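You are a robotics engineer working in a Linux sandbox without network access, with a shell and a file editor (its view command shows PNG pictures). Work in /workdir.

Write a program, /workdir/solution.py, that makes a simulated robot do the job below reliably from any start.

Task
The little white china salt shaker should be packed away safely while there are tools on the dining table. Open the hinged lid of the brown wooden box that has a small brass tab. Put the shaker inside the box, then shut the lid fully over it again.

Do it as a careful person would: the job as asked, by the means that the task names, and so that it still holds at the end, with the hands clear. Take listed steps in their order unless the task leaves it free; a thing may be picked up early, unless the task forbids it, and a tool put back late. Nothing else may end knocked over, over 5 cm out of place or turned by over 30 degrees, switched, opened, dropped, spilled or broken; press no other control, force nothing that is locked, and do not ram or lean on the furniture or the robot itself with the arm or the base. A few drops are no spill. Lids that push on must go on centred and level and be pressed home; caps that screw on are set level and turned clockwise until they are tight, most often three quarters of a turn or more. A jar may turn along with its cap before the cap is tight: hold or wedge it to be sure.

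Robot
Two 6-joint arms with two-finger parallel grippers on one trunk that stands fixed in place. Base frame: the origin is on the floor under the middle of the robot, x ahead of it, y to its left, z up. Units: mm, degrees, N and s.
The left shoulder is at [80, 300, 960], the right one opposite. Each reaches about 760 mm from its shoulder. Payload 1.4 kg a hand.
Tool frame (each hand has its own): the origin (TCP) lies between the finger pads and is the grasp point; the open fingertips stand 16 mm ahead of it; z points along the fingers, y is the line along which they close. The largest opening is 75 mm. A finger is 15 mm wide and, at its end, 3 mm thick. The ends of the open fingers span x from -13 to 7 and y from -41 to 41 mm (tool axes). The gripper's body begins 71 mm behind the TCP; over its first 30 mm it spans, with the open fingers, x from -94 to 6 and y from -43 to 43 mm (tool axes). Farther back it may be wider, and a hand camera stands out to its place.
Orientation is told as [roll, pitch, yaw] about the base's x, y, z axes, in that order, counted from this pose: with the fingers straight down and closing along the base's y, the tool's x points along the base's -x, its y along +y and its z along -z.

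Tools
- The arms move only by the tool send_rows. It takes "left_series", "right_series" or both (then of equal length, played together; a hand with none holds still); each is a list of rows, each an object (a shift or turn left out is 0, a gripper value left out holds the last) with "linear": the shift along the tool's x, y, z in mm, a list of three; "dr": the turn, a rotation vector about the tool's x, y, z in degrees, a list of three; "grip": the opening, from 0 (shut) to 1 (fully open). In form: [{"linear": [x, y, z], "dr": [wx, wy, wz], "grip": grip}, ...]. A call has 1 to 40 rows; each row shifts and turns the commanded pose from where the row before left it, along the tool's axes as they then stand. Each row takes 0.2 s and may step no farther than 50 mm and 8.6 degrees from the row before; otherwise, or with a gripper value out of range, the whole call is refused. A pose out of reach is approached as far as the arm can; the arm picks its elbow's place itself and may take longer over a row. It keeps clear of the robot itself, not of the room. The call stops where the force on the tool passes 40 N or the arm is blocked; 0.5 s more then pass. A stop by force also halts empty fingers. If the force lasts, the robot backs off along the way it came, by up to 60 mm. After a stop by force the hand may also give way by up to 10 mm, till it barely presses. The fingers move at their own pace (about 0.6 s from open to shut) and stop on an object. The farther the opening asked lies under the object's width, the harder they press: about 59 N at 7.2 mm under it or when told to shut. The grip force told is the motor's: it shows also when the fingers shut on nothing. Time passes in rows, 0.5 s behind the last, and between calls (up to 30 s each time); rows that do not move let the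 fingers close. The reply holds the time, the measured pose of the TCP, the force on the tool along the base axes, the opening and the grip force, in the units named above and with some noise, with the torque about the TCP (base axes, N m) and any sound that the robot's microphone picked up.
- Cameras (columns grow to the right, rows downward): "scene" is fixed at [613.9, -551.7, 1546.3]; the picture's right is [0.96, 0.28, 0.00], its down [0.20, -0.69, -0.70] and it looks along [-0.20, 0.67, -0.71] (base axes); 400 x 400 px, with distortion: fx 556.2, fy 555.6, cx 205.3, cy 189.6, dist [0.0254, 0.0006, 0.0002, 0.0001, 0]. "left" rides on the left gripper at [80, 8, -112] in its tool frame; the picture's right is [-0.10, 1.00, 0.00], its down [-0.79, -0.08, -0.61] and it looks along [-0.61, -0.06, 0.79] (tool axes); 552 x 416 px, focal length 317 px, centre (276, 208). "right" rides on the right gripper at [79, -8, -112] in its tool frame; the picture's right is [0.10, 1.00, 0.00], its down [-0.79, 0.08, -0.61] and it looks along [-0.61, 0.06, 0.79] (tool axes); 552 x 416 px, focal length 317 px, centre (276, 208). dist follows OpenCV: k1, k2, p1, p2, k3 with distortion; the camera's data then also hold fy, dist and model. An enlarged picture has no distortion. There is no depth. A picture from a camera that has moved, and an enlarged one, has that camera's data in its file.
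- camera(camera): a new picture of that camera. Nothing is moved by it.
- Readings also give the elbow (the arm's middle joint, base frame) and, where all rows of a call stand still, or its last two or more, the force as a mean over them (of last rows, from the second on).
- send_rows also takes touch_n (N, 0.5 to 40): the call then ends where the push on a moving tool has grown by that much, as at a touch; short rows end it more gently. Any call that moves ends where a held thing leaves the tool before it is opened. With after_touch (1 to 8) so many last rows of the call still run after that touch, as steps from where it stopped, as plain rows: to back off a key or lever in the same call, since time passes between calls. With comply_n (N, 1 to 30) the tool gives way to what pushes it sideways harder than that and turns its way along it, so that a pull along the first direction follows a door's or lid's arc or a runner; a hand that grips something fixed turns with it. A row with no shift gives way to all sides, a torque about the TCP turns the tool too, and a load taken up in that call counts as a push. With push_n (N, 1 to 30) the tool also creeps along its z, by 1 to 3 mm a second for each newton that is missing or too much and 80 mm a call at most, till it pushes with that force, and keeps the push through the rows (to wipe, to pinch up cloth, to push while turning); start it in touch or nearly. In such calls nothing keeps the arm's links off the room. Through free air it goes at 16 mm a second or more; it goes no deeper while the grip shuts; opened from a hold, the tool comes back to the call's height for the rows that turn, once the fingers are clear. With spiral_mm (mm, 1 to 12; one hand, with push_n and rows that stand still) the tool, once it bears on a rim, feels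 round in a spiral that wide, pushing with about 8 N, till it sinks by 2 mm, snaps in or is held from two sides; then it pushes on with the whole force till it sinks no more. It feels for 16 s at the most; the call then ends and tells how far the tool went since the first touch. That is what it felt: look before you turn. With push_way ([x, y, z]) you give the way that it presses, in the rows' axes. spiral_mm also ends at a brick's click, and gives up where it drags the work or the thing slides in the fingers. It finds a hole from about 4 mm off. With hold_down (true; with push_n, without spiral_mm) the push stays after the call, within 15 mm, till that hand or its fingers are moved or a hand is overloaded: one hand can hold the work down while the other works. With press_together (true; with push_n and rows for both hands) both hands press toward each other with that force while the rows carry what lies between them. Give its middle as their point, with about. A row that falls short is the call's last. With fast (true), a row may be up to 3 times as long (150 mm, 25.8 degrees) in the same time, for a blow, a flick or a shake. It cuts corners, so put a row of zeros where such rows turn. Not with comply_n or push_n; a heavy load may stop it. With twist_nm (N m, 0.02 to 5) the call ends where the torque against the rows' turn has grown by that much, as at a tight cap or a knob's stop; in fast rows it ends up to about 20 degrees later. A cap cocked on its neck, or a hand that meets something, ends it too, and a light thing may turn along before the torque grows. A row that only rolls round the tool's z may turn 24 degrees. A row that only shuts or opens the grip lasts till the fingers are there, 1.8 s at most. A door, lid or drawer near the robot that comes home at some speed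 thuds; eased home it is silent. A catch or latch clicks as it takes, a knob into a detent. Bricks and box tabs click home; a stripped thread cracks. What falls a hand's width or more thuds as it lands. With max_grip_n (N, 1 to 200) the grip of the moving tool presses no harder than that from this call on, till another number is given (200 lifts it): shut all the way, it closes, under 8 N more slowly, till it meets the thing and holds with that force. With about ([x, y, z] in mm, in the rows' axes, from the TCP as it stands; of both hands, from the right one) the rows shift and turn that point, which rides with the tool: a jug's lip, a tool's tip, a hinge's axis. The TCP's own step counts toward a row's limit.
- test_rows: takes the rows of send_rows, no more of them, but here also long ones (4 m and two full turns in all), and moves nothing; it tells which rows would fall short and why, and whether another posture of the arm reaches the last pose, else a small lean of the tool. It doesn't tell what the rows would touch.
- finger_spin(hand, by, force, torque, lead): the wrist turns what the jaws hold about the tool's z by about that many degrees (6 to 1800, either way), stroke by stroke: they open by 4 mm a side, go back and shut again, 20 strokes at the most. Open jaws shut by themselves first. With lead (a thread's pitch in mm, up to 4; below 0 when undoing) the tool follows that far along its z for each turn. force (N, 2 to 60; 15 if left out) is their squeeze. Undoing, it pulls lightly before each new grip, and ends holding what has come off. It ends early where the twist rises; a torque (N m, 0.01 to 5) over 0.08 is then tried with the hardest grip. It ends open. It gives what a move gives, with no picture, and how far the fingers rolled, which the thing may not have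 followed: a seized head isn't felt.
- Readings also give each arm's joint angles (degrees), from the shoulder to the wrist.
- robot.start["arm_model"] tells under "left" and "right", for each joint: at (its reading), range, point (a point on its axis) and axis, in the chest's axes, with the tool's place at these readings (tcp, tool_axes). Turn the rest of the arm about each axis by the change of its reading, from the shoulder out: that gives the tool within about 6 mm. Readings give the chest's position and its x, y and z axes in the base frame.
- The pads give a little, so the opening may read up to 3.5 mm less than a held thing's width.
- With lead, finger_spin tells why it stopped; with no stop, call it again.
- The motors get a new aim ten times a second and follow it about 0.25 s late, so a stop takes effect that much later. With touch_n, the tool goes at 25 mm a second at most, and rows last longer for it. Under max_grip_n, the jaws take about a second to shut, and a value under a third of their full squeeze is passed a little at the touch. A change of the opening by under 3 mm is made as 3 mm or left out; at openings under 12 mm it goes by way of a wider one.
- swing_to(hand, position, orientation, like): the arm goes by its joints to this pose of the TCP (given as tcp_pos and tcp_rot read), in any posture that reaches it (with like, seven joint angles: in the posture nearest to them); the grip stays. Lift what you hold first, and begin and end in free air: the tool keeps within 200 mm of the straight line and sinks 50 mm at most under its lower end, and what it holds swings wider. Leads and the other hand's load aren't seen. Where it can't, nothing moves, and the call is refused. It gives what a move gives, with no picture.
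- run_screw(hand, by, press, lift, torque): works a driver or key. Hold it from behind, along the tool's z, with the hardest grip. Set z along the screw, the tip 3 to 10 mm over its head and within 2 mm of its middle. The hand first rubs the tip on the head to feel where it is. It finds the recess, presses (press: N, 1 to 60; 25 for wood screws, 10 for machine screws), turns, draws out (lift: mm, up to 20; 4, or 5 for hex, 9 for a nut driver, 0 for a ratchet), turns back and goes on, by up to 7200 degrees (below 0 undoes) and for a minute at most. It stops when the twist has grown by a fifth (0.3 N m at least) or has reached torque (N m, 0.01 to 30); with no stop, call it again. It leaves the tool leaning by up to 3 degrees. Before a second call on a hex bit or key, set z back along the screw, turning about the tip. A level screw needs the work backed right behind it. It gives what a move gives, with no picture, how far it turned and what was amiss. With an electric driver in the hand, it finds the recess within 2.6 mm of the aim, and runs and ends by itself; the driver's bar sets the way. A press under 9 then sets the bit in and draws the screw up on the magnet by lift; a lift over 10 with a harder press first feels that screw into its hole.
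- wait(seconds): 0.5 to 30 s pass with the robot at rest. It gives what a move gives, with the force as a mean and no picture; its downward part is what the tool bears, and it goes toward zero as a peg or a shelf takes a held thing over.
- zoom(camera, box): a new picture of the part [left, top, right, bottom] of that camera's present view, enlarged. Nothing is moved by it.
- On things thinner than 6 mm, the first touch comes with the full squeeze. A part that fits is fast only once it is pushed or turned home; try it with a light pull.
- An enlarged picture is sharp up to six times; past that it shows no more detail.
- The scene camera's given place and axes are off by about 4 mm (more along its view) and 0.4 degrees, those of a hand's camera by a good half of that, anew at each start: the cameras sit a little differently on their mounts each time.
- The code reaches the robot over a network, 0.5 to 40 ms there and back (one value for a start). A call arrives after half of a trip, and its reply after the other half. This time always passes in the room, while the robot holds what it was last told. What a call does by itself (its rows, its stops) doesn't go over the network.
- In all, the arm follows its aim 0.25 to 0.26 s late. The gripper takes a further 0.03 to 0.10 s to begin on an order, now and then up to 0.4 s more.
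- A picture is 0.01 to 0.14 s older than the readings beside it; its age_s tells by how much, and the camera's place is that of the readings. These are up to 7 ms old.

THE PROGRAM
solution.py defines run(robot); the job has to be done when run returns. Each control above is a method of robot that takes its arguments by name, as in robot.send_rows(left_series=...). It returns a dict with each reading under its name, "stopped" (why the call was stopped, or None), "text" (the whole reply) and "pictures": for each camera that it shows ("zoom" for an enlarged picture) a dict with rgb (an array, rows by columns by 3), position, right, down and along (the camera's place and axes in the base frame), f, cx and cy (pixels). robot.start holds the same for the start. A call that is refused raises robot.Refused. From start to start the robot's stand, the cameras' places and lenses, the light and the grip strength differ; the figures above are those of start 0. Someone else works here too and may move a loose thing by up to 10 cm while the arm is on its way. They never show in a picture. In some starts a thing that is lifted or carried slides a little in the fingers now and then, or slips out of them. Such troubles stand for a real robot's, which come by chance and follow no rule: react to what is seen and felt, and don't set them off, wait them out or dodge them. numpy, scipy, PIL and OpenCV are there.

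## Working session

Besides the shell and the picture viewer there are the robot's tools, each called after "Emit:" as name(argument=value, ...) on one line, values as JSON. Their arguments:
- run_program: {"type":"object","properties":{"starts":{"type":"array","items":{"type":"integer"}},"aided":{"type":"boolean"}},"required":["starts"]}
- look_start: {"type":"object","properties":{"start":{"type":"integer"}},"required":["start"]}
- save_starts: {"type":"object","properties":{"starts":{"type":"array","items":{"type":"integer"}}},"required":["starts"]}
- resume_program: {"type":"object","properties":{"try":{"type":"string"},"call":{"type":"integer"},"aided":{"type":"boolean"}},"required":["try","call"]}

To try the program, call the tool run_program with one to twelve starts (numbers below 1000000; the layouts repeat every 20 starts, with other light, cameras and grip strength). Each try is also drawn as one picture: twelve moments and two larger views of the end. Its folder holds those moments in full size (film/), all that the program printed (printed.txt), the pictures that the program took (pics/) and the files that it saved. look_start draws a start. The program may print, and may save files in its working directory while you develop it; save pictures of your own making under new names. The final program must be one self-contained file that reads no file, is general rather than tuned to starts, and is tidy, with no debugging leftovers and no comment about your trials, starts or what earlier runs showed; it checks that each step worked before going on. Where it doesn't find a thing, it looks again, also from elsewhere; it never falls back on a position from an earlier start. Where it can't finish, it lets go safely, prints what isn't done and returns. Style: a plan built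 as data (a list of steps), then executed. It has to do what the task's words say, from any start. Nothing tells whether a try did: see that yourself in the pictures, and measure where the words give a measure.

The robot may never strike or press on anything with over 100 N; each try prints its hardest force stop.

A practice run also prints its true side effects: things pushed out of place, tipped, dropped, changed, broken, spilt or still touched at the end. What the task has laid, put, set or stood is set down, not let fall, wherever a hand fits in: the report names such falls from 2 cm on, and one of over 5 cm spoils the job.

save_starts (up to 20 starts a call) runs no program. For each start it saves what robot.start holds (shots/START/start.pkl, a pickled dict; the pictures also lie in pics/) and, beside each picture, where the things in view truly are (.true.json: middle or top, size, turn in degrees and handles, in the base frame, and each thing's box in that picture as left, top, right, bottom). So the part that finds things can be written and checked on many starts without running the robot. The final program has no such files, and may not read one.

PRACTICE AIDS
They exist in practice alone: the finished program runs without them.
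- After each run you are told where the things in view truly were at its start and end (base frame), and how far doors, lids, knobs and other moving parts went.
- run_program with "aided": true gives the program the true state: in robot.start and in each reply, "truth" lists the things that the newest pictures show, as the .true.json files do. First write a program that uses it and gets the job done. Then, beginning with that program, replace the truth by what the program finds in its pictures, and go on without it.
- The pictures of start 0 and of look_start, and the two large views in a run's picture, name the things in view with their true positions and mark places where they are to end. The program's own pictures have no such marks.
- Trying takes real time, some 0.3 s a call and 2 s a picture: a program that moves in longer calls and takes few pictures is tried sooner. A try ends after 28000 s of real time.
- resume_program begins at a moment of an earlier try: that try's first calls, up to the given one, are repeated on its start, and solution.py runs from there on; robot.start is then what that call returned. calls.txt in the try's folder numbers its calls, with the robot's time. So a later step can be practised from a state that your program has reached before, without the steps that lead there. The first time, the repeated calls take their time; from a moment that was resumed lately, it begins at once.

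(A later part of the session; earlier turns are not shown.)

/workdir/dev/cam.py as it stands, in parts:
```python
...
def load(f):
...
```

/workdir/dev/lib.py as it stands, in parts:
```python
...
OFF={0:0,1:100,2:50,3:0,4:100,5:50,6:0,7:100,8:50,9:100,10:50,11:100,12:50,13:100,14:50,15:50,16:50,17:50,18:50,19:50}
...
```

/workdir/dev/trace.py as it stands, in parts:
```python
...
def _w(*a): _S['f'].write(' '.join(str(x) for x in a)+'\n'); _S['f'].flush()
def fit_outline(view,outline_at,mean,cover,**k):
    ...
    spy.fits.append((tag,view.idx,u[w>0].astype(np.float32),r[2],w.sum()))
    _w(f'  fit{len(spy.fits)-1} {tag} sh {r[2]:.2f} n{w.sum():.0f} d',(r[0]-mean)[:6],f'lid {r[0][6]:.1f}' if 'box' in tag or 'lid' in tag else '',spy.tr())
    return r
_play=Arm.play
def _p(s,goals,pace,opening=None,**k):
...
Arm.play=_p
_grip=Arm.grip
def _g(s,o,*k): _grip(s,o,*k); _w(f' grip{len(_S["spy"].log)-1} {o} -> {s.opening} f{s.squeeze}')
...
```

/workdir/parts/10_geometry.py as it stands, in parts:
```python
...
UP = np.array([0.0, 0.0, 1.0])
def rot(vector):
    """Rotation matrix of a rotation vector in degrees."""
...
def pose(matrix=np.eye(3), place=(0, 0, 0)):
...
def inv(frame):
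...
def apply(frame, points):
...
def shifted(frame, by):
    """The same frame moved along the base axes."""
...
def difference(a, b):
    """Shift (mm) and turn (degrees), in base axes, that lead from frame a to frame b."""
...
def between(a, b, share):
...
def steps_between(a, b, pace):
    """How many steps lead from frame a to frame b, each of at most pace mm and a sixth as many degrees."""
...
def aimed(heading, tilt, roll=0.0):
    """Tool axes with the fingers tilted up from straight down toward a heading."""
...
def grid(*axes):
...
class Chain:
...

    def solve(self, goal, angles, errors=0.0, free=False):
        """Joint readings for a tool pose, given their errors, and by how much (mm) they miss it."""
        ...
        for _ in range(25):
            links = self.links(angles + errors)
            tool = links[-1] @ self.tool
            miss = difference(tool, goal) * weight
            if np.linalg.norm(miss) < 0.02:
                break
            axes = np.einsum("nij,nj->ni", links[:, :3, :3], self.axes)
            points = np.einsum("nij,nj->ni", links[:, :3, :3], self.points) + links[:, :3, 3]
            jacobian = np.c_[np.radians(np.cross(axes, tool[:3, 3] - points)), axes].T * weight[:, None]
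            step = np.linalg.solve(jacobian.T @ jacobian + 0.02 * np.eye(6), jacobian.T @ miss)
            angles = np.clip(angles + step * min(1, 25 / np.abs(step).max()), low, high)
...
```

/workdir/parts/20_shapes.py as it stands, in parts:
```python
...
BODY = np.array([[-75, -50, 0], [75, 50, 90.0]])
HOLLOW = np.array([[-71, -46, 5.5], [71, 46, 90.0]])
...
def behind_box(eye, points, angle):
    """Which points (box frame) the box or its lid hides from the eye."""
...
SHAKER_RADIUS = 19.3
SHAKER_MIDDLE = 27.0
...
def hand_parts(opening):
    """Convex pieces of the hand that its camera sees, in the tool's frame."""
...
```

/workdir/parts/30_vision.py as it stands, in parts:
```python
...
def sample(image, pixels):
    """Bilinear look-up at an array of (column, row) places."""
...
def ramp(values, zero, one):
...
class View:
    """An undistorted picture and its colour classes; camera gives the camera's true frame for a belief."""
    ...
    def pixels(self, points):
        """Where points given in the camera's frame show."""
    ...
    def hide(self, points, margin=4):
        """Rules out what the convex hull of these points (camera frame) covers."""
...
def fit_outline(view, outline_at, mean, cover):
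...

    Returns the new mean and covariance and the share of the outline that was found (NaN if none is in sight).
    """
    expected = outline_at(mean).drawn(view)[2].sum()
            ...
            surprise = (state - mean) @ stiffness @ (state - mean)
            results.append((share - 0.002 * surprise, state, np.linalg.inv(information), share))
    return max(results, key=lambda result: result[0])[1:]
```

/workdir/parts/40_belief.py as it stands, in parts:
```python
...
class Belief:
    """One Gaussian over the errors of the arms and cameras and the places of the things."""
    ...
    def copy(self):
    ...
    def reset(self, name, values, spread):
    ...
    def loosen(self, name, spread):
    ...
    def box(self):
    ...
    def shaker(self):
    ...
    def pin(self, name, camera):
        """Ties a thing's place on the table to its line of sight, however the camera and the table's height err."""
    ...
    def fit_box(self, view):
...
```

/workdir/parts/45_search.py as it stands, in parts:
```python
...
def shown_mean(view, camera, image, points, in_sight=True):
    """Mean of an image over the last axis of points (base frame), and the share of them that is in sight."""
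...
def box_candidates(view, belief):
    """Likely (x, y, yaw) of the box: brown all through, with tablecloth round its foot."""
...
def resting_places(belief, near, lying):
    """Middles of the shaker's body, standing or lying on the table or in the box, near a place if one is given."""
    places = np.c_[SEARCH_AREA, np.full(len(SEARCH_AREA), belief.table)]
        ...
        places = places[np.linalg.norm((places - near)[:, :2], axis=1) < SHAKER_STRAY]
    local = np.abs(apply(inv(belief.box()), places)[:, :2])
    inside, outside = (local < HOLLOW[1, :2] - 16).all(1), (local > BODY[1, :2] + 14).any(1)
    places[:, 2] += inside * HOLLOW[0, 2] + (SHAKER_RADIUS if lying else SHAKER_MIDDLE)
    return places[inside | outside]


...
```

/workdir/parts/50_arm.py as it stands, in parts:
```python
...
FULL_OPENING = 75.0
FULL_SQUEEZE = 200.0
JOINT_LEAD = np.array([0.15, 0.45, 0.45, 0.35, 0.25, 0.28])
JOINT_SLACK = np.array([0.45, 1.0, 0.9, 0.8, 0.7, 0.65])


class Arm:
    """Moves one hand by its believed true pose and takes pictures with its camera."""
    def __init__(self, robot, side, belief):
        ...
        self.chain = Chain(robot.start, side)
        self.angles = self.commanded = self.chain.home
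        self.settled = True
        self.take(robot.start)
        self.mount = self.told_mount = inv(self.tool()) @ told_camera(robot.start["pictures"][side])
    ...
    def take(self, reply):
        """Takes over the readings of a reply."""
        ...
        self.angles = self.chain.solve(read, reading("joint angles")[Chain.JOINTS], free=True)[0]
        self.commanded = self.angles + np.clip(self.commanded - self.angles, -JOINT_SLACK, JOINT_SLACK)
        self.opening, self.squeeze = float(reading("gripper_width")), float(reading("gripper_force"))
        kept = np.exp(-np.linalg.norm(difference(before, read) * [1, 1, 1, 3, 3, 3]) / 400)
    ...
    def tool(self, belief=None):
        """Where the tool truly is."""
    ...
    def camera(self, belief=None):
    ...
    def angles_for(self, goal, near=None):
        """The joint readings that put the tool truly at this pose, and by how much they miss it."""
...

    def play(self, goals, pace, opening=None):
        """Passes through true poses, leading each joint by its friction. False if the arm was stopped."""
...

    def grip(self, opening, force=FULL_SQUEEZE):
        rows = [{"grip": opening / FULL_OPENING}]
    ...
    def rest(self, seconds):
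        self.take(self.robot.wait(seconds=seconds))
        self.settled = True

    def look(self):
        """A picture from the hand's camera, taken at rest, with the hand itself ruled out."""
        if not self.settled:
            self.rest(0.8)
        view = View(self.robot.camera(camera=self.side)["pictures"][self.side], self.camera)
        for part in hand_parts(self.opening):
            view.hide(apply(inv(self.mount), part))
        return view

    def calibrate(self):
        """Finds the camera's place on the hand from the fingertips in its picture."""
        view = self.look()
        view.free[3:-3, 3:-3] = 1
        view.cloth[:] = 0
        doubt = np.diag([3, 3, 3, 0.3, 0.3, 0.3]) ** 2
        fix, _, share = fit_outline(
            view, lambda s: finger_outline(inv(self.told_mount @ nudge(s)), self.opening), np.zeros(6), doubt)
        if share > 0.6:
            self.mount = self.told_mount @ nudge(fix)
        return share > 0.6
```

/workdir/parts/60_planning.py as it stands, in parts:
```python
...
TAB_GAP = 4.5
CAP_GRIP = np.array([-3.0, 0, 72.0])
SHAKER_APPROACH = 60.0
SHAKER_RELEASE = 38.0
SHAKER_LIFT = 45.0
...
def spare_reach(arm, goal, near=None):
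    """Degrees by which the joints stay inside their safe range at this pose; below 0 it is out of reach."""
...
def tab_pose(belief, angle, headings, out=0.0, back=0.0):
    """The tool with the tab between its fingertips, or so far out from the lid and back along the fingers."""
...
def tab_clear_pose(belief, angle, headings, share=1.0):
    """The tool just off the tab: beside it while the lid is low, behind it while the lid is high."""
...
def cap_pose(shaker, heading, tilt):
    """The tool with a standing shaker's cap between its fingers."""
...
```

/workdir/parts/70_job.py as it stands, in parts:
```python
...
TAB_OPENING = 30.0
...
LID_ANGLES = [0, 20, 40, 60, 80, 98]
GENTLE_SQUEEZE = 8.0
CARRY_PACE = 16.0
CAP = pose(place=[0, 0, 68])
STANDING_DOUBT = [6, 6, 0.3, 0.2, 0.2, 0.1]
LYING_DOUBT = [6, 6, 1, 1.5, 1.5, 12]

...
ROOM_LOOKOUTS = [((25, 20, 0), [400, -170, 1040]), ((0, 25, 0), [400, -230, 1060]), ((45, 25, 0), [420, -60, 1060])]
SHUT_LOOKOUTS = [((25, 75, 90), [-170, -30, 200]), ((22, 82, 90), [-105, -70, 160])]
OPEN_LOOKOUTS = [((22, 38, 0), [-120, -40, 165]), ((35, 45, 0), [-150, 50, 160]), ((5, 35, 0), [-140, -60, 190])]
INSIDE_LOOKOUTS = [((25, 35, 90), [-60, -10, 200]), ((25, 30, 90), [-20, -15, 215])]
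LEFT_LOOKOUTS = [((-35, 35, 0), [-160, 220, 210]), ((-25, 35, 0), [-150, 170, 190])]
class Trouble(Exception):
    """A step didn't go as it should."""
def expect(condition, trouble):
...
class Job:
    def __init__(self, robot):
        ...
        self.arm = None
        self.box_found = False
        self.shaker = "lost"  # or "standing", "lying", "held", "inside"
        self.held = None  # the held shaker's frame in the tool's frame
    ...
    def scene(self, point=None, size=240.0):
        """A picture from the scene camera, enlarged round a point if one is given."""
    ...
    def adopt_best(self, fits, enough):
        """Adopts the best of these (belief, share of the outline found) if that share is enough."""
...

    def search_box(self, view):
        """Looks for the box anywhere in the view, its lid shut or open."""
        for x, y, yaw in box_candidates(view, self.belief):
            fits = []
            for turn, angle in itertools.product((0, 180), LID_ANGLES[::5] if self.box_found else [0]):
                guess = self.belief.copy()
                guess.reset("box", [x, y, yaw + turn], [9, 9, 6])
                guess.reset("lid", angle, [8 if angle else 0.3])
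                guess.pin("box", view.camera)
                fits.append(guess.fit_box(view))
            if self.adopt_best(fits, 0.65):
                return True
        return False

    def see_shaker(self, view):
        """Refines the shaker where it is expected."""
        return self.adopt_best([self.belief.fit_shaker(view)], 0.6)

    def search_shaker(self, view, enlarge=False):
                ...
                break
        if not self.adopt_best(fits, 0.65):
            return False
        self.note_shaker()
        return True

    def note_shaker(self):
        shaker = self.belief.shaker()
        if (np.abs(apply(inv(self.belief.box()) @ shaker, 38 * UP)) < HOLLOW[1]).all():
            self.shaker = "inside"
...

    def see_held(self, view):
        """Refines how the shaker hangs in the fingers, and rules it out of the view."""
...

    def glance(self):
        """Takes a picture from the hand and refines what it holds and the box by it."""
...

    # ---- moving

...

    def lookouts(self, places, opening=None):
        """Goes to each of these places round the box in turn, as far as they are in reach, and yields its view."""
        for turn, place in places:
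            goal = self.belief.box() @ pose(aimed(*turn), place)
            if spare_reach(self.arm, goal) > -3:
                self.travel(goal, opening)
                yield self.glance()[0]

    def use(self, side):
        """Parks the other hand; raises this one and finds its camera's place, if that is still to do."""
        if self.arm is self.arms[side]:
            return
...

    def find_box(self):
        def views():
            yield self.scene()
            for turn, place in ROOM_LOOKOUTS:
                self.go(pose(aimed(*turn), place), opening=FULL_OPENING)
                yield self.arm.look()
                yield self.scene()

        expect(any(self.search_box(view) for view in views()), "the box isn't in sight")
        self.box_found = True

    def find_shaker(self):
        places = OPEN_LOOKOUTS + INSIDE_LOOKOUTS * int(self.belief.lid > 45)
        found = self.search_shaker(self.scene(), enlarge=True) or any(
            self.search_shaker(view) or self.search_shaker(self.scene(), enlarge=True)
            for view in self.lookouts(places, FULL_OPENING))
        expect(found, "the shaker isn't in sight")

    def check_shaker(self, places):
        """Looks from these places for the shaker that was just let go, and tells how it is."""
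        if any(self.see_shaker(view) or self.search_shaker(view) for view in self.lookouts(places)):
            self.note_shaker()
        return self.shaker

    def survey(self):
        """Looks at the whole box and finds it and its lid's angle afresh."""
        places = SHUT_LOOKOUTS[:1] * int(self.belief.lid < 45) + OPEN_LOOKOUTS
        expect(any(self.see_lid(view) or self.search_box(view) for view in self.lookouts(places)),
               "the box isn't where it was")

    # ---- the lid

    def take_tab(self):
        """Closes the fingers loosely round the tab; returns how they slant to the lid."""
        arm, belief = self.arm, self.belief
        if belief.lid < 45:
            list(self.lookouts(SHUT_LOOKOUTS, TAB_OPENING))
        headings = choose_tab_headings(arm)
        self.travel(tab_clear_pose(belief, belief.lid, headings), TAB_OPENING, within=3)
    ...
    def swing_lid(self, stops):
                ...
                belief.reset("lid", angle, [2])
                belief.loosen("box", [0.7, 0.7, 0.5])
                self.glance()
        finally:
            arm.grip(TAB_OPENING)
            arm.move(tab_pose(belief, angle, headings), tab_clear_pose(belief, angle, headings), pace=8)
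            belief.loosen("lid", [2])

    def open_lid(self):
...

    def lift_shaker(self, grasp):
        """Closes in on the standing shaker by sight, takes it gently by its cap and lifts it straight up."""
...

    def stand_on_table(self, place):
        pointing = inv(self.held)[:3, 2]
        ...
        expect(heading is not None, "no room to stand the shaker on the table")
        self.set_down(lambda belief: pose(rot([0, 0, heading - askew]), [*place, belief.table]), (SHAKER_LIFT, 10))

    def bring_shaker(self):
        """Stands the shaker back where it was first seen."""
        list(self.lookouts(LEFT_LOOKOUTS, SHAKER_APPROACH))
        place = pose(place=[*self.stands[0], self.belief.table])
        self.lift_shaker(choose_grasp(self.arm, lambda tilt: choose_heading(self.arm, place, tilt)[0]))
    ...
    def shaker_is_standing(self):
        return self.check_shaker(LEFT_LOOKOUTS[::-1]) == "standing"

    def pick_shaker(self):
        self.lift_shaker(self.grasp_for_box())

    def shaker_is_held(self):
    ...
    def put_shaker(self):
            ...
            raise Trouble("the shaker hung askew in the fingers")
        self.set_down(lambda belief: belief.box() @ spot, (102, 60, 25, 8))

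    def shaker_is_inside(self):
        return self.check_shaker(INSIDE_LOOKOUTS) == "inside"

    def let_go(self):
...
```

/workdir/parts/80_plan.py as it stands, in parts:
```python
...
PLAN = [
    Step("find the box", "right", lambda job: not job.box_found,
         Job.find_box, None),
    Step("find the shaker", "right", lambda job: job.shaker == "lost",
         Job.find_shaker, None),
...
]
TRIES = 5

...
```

View /workdir/dev/m.png

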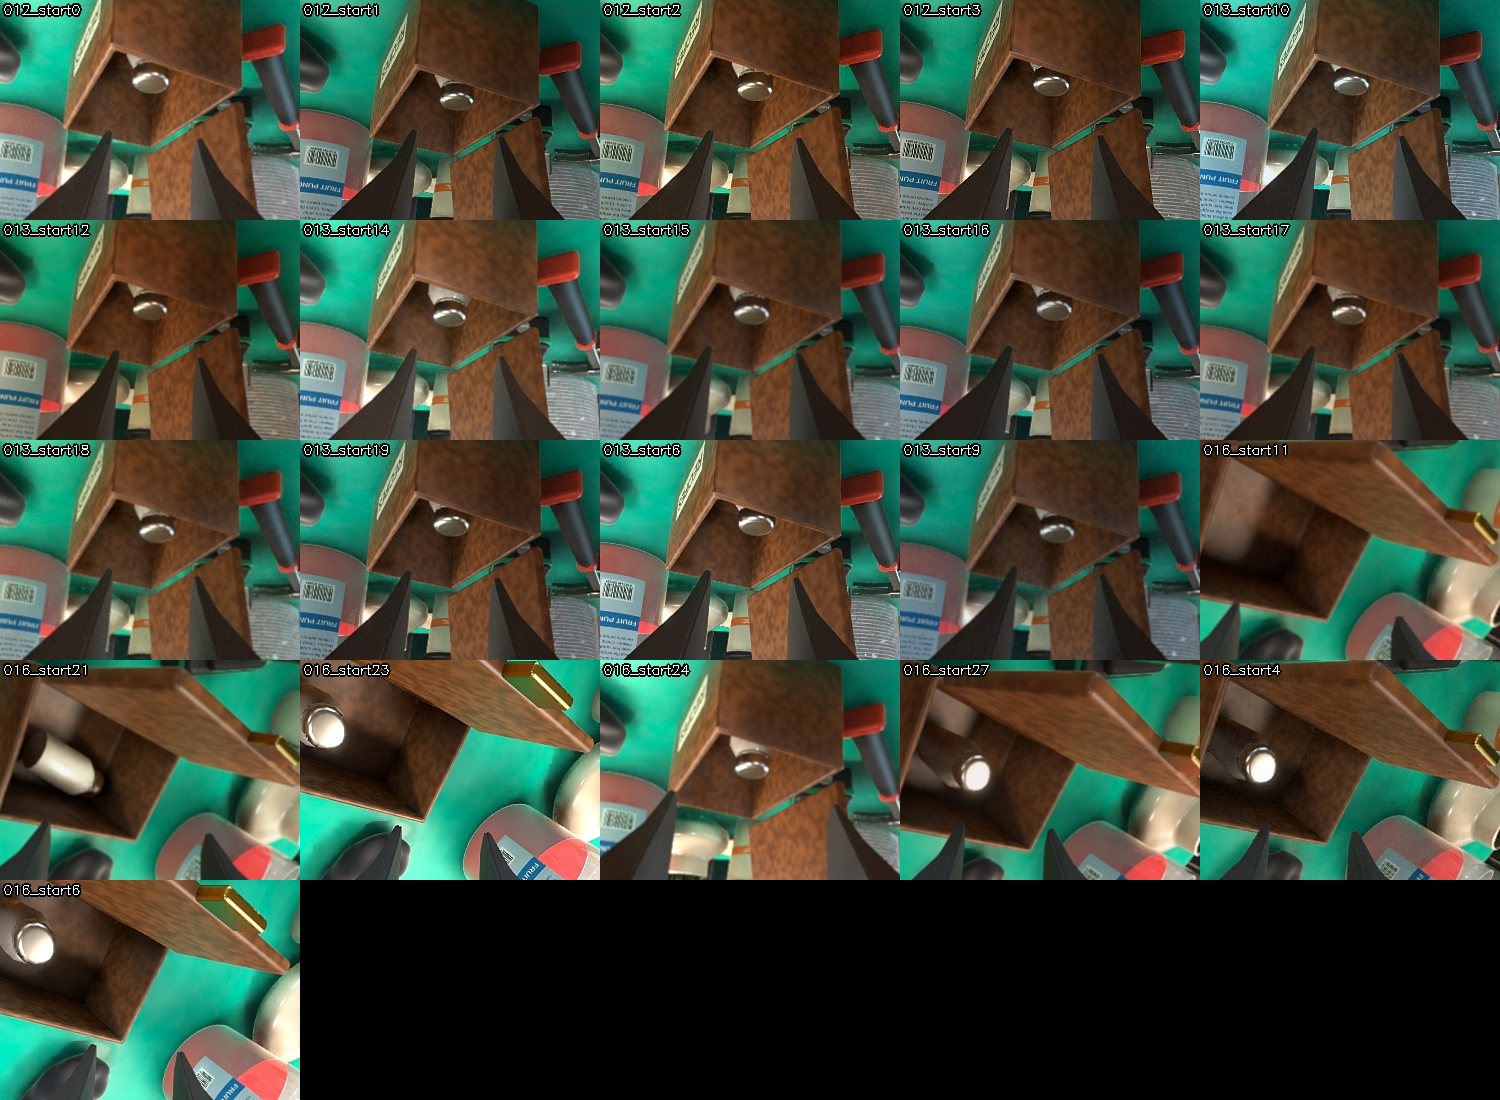

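```bash
cd /workdir && cat > /tmp/t.py <<'E'
exec(open('/workdir/dev/lib.py').read())
import re
class R: pass
np.set_printoptions(precision=2)
for d in sorted(glob.glob('/workdir/runs/016*')):
    log,fits=pickle.load(open(d+'/log.pkl','rb')); r=R(); r.start=log[0][2]; b=Belief(); b['table']=760; a=Arm(r,'right',b)
    for i,(n,k,o) in enumerate(log):
        if 'right_tcp_pos' in o: last=o
        if n=='camera' and k['camera']=='right':
            a.take(last); T=a.tool(); tilt=np.degrees(np.arccos(-T[2,2]))
            if tilt<42 and abs(T[1,1])<0.7 and T[2,3]>930:
                bb=b.copy(); bb.reset('box',[580+OFF[int(d.split('start')[1])%20],-60,0],[1,1,1]); bb.reset('lid',99,[1])
                v=View(o['pictures']['right'],a.camera)
                for p in hand_parts(a.opening): v.hide(apply(inv(a.mount),p))
                bb,sh=bb.fit_box(v); cam=v.camera(bb); mouth=grid(np.arange(-66,67,2),np.arange(-42,43,2),[90.])
                ok=~behind_box(apply(inv(bb.box()),cam[:3,3]),mouth,bb.lid); px=v.pixels(apply(inv(cam)@bb.box(),mouth)); ok&=sample(v.free,px)>.99
                L=sample(v.log,px)[ok]; g=L[:,1]; top=g>np.percentile(g,98.5)
                print(d[-8:],i,f'{sh:.2f} seen {ok.mean():.2f} med {np.median(g):.2f} p98.5 {np.percentile(g,98.5):.2f} p97 {np.percentile(g,97):.2f} r-g {np.median((L[:,0]-L[:,1])[top]):.2f} g-b {np.median((L[:,1]-L[:,2])[top]):.2f}')
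E
python3 /tmp/t.py
```

```text
_start11 187 0.77 seen 0.99 med 3.91 p98.5 4.77 p97 4.75 r-g 0.24 g-b 0.18
_start11 264 0.77 seen 0.99 med 3.91 p98.5 4.78 p97 4.76 r-g 0.23 g-b 0.18
_start21 177 0.80 seen 0.99 med 4.02 p98.5 5.53 p97 5.47 r-g 0.01 g-b 0.06
_start23 122 0.87 seen 0.96 med 4.12 p98.5 5.61 p97 5.39 r-g 0.00 g-b 0.01
_start23 125 0.91 seen 0.96 med 4.02 p98.5 5.54 p97 5.26 r-g 0.00 g-b 0.01
_start24 122 0.81 seen 0.97 med 4.13 p98.5 5.61 p97 5.43 r-g 0.00 g-b 0.00
_start24 186 0.82 seen 0.99 med 4.10 p98.5 5.61 p97 5.43 r-g -0.00 g-b 0.00
_start27 134 0.82 seen 0.97 med 4.00 p98.5 5.55 p97 5.27 r-g 0.02 g-b 0.01
6_start4 113 0.84 seen 0.98 med 3.97 p98.5 5.60 p97 5.18 r-g 0.01 g-b 0.00
6_start6 123 0.88 seen 0.97 med 4.20 p98.5 5.62 p97 5.37 r-g 0.00 g-b 0.00
6_start6 126 0.88 seen 0.97 med 4.09 p98.5 5.54 p97 5.27 r-g 0.00 g-b 0.01
```

```bash
cd /workdir && cp -r parts dev/parts_016 && python3 - <<'E'
import re
def sub(f,a,b,n=1):
    s=open(f).read(); assert s.count(a)>=1,(f,a); open(f,'w').write(s.replace(a,b) if n==0 else s.replace(a,b,n))
g='parts/10_geometry.py'
sub(g,'''    def solve(self, goal, angles, errors=0.0, free=False):''','''    def motion(self, angles):
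        """The tool's pose, and its shift and turn for a degree of each joint."""
        links = self.links(angles)
        tool = links[-1] @ self.tool
        axes = np.einsum("nij,nj->ni", links[:, :3, :3], self.axes)
        points = np.einsum("nij,nj->ni", links[:, :3, :3], self.points) + links[:, :3, 3]
        return tool, np.c_[np.radians(np.cross(axes, tool[:3, 3] - points)), axes].T

    def solve(self, goal, angles, errors=0.0, free=False):''')
sub(g,'''            links = self.links(angles + errors)
            tool = links[-1] @ self.tool
            miss = difference(tool, goal) * weight
            if np.linalg.norm(miss) < 0.02:
                break
            axes = np.einsum("nij,nj->ni", links[:, :3, :3], self.axes)
            points = np.einsum("nij,nj->ni", links[:, :3, :3], self.points) + links[:, :3, 3]
            jacobian = np.c_[np.radians(np.cross(axes, tool[:3, 3] - points)), axes].T * weight[:, None]
''','''            tool, jacobian = self.motion(angles + errors)
            miss, jacobian = difference(tool, goal) * weight, jacobian * weight[:, None]
            if np.linalg.norm(miss) < 0.02:
                break
''')
v='parts/30_vision.py'
sub(v,'''    Returns the new mean and covariance and the share of the outline that was found (NaN if none is in sight).
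''','''    Returns the new mean and covariance and a score: the share of the outline that was found, less if that is
    far from where it was expected, NaN if none is in sight.
''')
sub(v,'''            results.append((share - 0.002 * surprise, state, np.linalg.inv(information), share))''',
'''            score = share - 0.01 * max(surprise - 15, 0)
            results.append((share - 0.002 * surprise, state, np.linalg.inv(information), score))''')
s='parts/45_search.py'
sub(s,'''    """Middles of the shaker's body, standing or lying on the table or in the box, near a place if one is given."""''',
'''    """Middles of the shaker's body, standing or lying on the table, near a place if one is given."""''')
sub(s,'''    local = np.abs(apply(inv(belief.box()), places)[:, :2])
    inside, outside = (local < HOLLOW[1, :2] - 16).all(1), (local > BODY[1, :2] + 14).any(1)
    places[:, 2] += inside * HOLLOW[0, 2] + (SHAKER_RADIUS if lying else SHAKER_MIDDLE)
    return places[inside | outside]
''','''    beside_box = (np.abs(apply(inv(belief.box()), places)[:, :2]) > BODY[1, :2] + 14).any(1)
    return places[beside_box] + UP * (SHAKER_RADIUS if lying else SHAKER_MIDDLE)
''')
open(s,'a').write('''


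def white_in_box(view, belief):
    """Whether a white patch shows through the mouth of the open box, which is brown inside."""
    camera, box = view.camera(belief), belief.box()
    mouth = grid(np.arange(-64, 65, 2), np.arange(-40, 41, 2), [HOLLOW[1, 2]])
    red, green, _ = cv2.split(view.log)
    white = ramp(green, 4.95, 5.2) * ramp(np.abs(red - green), 0.2, 0.1)
    in_sight = ~behind_box(apply(inv(box), camera[:3, 3]), mouth, belief.lid)
    share, seen = shown_mean(view, camera, white, apply(box, mouth), in_sight)
    return share * seen > 0.01
''')
a='parts/50_arm.py'
t=open(a).read()
t=t.replace('''JOINT_LEAD = np.array([0.15, 0.45, 0.45, 0.35, 0.25, 0.28])
JOINT_SLACK = np.array([0.45, 1.0, 0.9, 0.8, 0.7, 0.65])
''','''FRICTION_LAG = np.array([0.22, 0.8, 0.42, 0.33, 0.22, 0.22])  # degrees by which a moving joint trails its aim
MISS_WEIGHT = np.array([1, 1, 1, 0.8, 0.8, 0.8])
SETTLING_ROWS = 4
''')
t=t.replace('''        self.angles = self.commanded = self.chain.home
        self.settled = True
''','''        self.angles, self.lag = self.chain.home, np.zeros(6)
''')
t=t.replace('''        self.commanded = self.angles + np.clip(self.commanded - self.angles, -JOINT_SLACK, JOINT_SLACK)
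''','')
i,j=t.index('    def play('),t.index('    def grip(')
t=t[:i]+'''    def waypoints(self, goals, pace):
        """Joint readings, one for each row, on straight lines through these true poses."""
        start, path = self.tool(), [self.angles]
        for goal in goals:
            count = steps_between(start, goal, pace)
            for share in np.arange(1, count + 1) / count:
                path.append(self.angles_for(between(start, goal, share), path[-1])[0])
            start = goal
        return path[1:]

    def correction(self, goal):
        """Joint changes toward a nearby pose; joints that would have to turn back against their friction are spared."""
        jacobian = self.chain.motion(self.angles + self.belief[f"{self.side} joints"])[1] * MISS_WEIGHT[:, None]
        miss, options = difference(self.tool(), goal) * MISS_WEIGHT, []
        for used in grid(*[[0, 1]] * 6):
            part = jacobian * used
            step = np.linalg.solve(part.T @ part + 0.3 * np.eye(6), part.T @ miss)
            backlash = used * (np.sign(step) * FRICTION_LAG - self.lag)
            options.append((np.sum((part @ step - miss) ** 2) + np.sum((0.15 * jacobian * backlash) ** 2), step))
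        return min(options, key=lambda option: option[0])[1]

    def follow(self, path, opening=None):
        """Passes through joint readings, leading each joint by its lag, and settles. False if the arm was stopped."""
        start, lag = self.angles, self.lag
        aims, rows = [start + lag], []
        for angles, step in zip(path, np.diff([start, *path], axis=0)):
            lag = lag + ramp(np.abs(step), 0.01, 0.05) * (np.sign(step) * FRICTION_LAG - lag)
            aims.append(angles + lag)
        for a, b in itertools.pairwise(map(self.chain.forward, aims)):
            count = steps_between(a, b, 45)
            for k in range(count):
                step = difference(np.eye(4), inv(between(a, b, k / count)) @ between(a, b, (k + 1) / count))
                rows.append({"linear": step[:3].tolist(), "dr": step[3:].tolist()})
        if opening is not None:
            rows[0]["grip"] = opening / FULL_OPENING
        rows += [{"linear": [0, 0, 0]}] * SETTLING_ROWS
        for first in range(0, len(rows), 40):
            reply = self.robot.send_rows(**{f"{self.side}_series": rows[first:first + 40]})
            if reply["stopped"]:
                break
        self.take(reply)
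        stuck = np.abs(self.angles - start) < 0.1
        self.lag = np.where(stuck, np.clip(aims[-1] - self.angles, -FRICTION_LAG, FRICTION_LAG), lag)
        if reply["stopped"]:
            self.lag = np.zeros(6)
        return not reply["stopped"]

    def miss(self, goal):
        return np.linalg.norm(difference(self.tool(), goal) * MISS_WEIGHT)

    def move(self, *goals, pace=30, within=None, opening=None):
        """Goes through these poses and, if asked, corrects until the last is met within so many mm."""
        free = self.follow(self.waypoints(goals, pace), opening)
        for _ in range(4 if within else 0):
            if free and self.miss(goals[-1]) > within:
                free = self.follow([self.angles + self.correction(goals[-1])])
        return free

'''+t[j:]
t=t.replace('''        self.take(self.robot.wait(seconds=seconds))
        self.settled = True
''','''        self.take(self.robot.wait(seconds=seconds))
''')
t=t.replace('''        """A picture from the hand's camera, taken at rest, with the hand itself ruled out."""
        if not self.settled:
            self.rest(0.8)
''','''        """A picture from the hand's camera, with the hand itself ruled out."""
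''')
open(a,'w').write(t)
sub('parts/60_planning.py','CAP_GRIP = np.array([-3.0, 0, 72.0])','CAP_GRIP = np.array([-2.5, 0, 70.5])')
E
```

```text
(no output)
```

```bash
cd /workdir && python3 - <<'E'
f='parts/70_job.py'; t=open(f).read()
def rep(a,b):
    global t
    assert t.count(a)==1,a; t=t.replace(a,b)
def block(a,b,new):
    global t
    i=t.index(a); j=t.index(b,i+1) if b else len(t); t=t[:i]+new+t[j:]
rep('''        self.box_found = False
''','''        self.box = "lost"  # or "sighted" from afar, or "placed" by a hand's camera
''')
block('    def search_box(','    def see_shaker(','''    def search_box(self, view):
        """Looks for the box anywhere in the view, however its lid stands."""
        for x, y, yaw in box_candidates(view, self.belief):
            fits, ways = [], grid([0, 180], LID_ANGLES[::5])
            if self.box != "lost":
                ways = grid([180 * round((self.belief["box"][2] - yaw) / 180)], LID_ANGLES)
            for turn, angle in ways:
                guess = self.belief.copy()
                guess.reset("box", [x, y, yaw + turn], [9, 9, 6])
                guess.reset("lid", angle, [7 if angle else 0.5])
                guess.pin("box", view.camera)
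                fits.append(guess.fit_box(view))
            if self.adopt_best(fits, 0.65):
                return True
        return False

''')
block('        if not self.adopt_best(fits, 0.65):\n            return False\n        self.note_shaker()','    def see_held(','''        if not self.adopt_best(fits, 0.65):
            return False
        self.shaker = "standing" if self.belief.shaker()[2, 2] > 0.9 else "lying"
        if self.shaker == "standing":
            self.stands.append(self.belief["shaker"][:2])
        return True

''')
block('    def glance(','    # ---- moving','''    def look(self):
        """A picture from the hand, by which what it holds is refined."""
        view = self.arm.look()
        if self.shaker == "held":
            self.see_held(view)
        return view

    def glance(self):
        """A picture from the hand, by which the box is refined too if it shows."""
        view = self.look()
        self.see_box(view)
        return view

    def watch_box(self):
        """Refines the box by a picture from the hand, and makes sure that it and its lid are where they should be."""
        if not (self.see_box(self.look()) or self.see_box(self.scene())):
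            self.box = "sighted"
            raise Trouble("the box or its lid isn't where it should be")

''')
block('    def lookouts(','    def use(','''    def lookouts(self, places, opening=None):
        """Goes to each of these places round the box in turn, as far as they are in reach, and yields there."""
        for turn, place in places:
            goal = self.belief.box() @ pose(aimed(*turn), place)
            if spare_reach(self.arm, goal) > -3:
                self.travel(goal, opening)
                yield

''')
block('    def find_box(','    # ---- the lid','''    def find_box(self):
        def views():
            yield self.scene()
            for turn, place in ROOM_LOOKOUTS:
                self.go(pose(aimed(*turn), place))
                yield self.look()
                yield self.scene()

        expect(any(self.search_box(view) for view in views()), "the box isn't in sight")
        self.box = "sighted"
        if self.shaker == "lost":
            self.search_shaker(self.scene(), enlarge=True)

    def survey(self):
        """Looks at the whole box from the hand and finds it and its lid's angle afresh."""
        for _ in self.lookouts(SHUT_LOOKOUTS[:1] * int(self.belief.lid < 45) + OPEN_LOOKOUTS):
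            view = self.look()
            if self.box == "placed" and self.see_lid(view):
                return
            if self.search_box(view):
                self.box = "placed"
                self.see_box(self.scene())
                return
        self.box = "lost"
        raise Trouble("the box isn't where it was")

    def shaker_is_inside(self):
        if any(white_in_box(self.glance(), self.belief) for _ in self.lookouts(INSIDE_LOOKOUTS)):
            self.shaker = "inside"
        return self.shaker == "inside"

    def find_shaker(self):
        if self.belief.lid > 60 and self.shaker_is_inside() or self.search_shaker(self.scene(), enlarge=True):
            return
        expect(any(self.search_shaker(self.glance()) or self.search_shaker(self.scene(), enlarge=True)
                   for _ in self.lookouts(OPEN_LOOKOUTS, FULL_OPENING)), "the shaker isn't in sight")

''')
rep('''        if belief.lid < 45:
            list(self.lookouts(SHUT_LOOKOUTS, TAB_OPENING))
''','''        for _ in self.lookouts(SHUT_LOOKOUTS[1:] * int(belief.lid < 45), TAB_OPENING):
            self.watch_box()
''')
rep('''            self.glance()
            self.go(tab_clear_pose(belief, belief.lid, headings, share), pace=6, within=1.5)
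        expect(self.glance()[1], "the lid isn't at the fingers")
        self.go(tab_pose(belief, belief.lid, headings), pace=4, within=1.5)
''','''            self.watch_box()
            self.go(tab_clear_pose(belief, belief.lid, headings, share), pace=6, within=2)
        self.watch_box()
        self.go(tab_pose(belief, belief.lid, headings), pace=4, within=2)
''')
rep('''                belief.loosen("box", [0.7, 0.7, 0.5])
                self.glance()
        finally:
''','''                belief.loosen("box", [0.7, 0.7, 0.5])
                self.watch_box()
        except Trouble:
            self.box = "sighted"
            raise
        finally:
''')
block('    def lift_shaker(','    def stand_on_table(','''    def close_in(self, grasp):
        """Brings the open fingers round the standing shaker's cap, looking at it on the way."""
        belief, planned = self.belief, self.belief["shaker"][:2]

        def short_of_cap(back):
            return cap_pose(belief.shaker(), *grasp) @ pose(place=[0, 0, -back])

        self.travel(short_of_cap(105), SHAKER_APPROACH)
        for back in (65, 35, 12, 0, 0):
            view, retreat = self.glance(), short_of_cap(max(back, 70))
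            belief.loosen("shaker", [1.5, 1.5, 0, 0, 0, 0])
            if not (back < 65 and self.see_shaker(view) or self.search_shaker(view) or self.see_shaker(view)):
                self.shaker = "lost"
            if self.shaker != "standing" or np.linalg.norm(belief["shaker"][:2] - planned) > 20:
                self.go(retreat, pace=15)
                raise Trouble("the shaker isn't where it was")
            self.go(short_of_cap(back), pace=10 if back else 4, within=3 if back else 1.8)

    def cap_is_gripped(self):
        """Whether the pads lie on the cap's side, not on its upper rim or on the shoulder below it."""
        return CAP_WIDTHS[0] < self.arm.opening < CAP_WIDTHS[1] and inv(self.held)[2, 3] < CAP_GRIP[2] + 4

    def lift_shaker(self, grasp):
        """Takes the standing shaker gently by its cap and lifts it straight up."""
        arm, belief = self.arm, self.belief
        expect(grasp, "the shaker is out of reach")
        self.close_in(grasp)
        arm.grip(0, GENTLE_SQUEEZE)
        self.stands.append(belief["shaker"][:2])
        self.held = inv(arm.tool()) @ pose(rot([0, 0, grasp[0]]), belief.shaker()[:3, 3])
        self.shaker = "held"
        self.feel_held()
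        self.glance()
        if not self.cap_is_gripped():
            self.shaker = "standing"
            arm.grip(SHAKER_APPROACH)
            self.go(arm.tool() @ pose(place=[0, 0, -50]), pace=10)
            raise Trouble("the fingers didn't meet the cap squarely")
        self.go(shifted(arm.tool(), SHAKER_LIFT * UP), pace=6)
        self.glance()
        if not self.cap_is_gripped():
            self.stand_on_table(self.stands[-1])
            raise Trouble("the shaker slid in the fingers")

    def set_down(self, spot, heights, look):
        """Carries the shaker over a spot (its frame for a belief), lowers it through these heights and lets go."""
        arm, belief = self.arm, self.belief

        def above(height):
            return shifted(spot(belief) @ inv(self.held), height * UP)

        self.travel(above(heights[0]), room=15, pace=CARRY_PACE, within=3)
        for height in heights[1:]:
            look()
            self.go(above(height), pace=8, within=2.2)
        look()
        self.go(above(-2), pace=3)
        arm.grip(SHAKER_RELEASE)
        belief.put_shaker(spot(belief), STANDING_DOUBT)
        self.shaker = "lost"
        self.go(shifted(arm.tool(), 50 * UP), pace=8)

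''')
rep('''        self.set_down(lambda belief: pose(rot([0, 0, heading - askew]), [*place, belief.table]), (SHAKER_LIFT, 10))
''','''        turn = rot([0, 0, heading - askew])
        self.set_down(lambda belief: pose(turn, [*place, belief.table]), (SHAKER_LIFT, 10), self.glance)
''')
rep('''        list(self.lookouts(LEFT_LOOKOUTS, SHAKER_APPROACH))
''','''        for _ in self.lookouts(LEFT_LOOKOUTS, SHAKER_APPROACH):
            self.glance()
''')
rep('''        return self.check_shaker(LEFT_LOOKOUTS[::-1]) == "standing"
''','''        any(self.search_shaker(self.glance()) for _ in self.lookouts(LEFT_LOOKOUTS[::-1]))
        return self.shaker == "standing"
''')
rep('''    def pick_shaker(self):
''','''    def pick_shaker(self):
        expect(self.shaker == "standing", "the shaker lies on its side")
''')
rep('''spot, (102, 60, 25, 8))

    def shaker_is_inside(self):
        return self.check_shaker(INSIDE_LOOKOUTS) == "inside"
''','''spot, (102, 60, 25, 8), self.watch_box)
''')
rep('''CAP = pose(place=[0, 0, 68])
''','''CAP = pose(place=[0, 0, 68])
CAP_WIDTHS = 28.3, 31.5
''')
open(f,'w').write(t)
f='parts/80_plan.py'; t=open(f).read()
rep('''lambda job: not job.box_found,
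         Job.find_box, None),
''','''lambda job: job.box == "lost",
         Job.find_box, None),
    Step("look at the box from close by", "right", lambda job: job.box == "sighted",
         Job.survey, None),
''')
rep('TRIES = 5','TRIES = 6')
open(f,'w').write(t)
f='dev/trace.py'; t=open(f).read()
block('_play=Arm.play','_grip=Arm.grip','''_move=Arm.move
def _p(s,*goals,**k):
    n=len(_S['spy'].log); r=_move(s,*goals,**k); e=difference(s.tool(),goals[-1])
    _w(f' mv{len(_S["spy"].log)-1} {s.side[0]} n{len(goals)} c{len(_S["spy"].log)-n} in{k.get("within")}',s.tool()[:3,3],'e',e[:3],f'{np.linalg.norm(e[3:]):.1f}d w{s.opening} f{s.squeeze}','' if r else 'STOP '+str(_S['spy'].last['stopped']))
    return r
Arm.move=_p
_held=Job.see_held
def _h(s,v): _held(s,v); T=inv(s.held); _w('  held',T[:3,3],f'tilt {np.degrees(np.arccos(-T[2,2])):.0f} w{s.arm.opening}')
Job.see_held=_h
''')
rep("""sh {r[2]:.2f} n{w.sum():.0f} d'""","""sh {r[2]:.2f} n{w.sum():.0f} s{(r[0]-mean)@np.linalg.solve(cover,r[0]-mean):.0f} d'""")
open(f,'w').write(t)
E
dev/build.sh dev/spy.py dev/trace.py && echo built
```

```text
built
```

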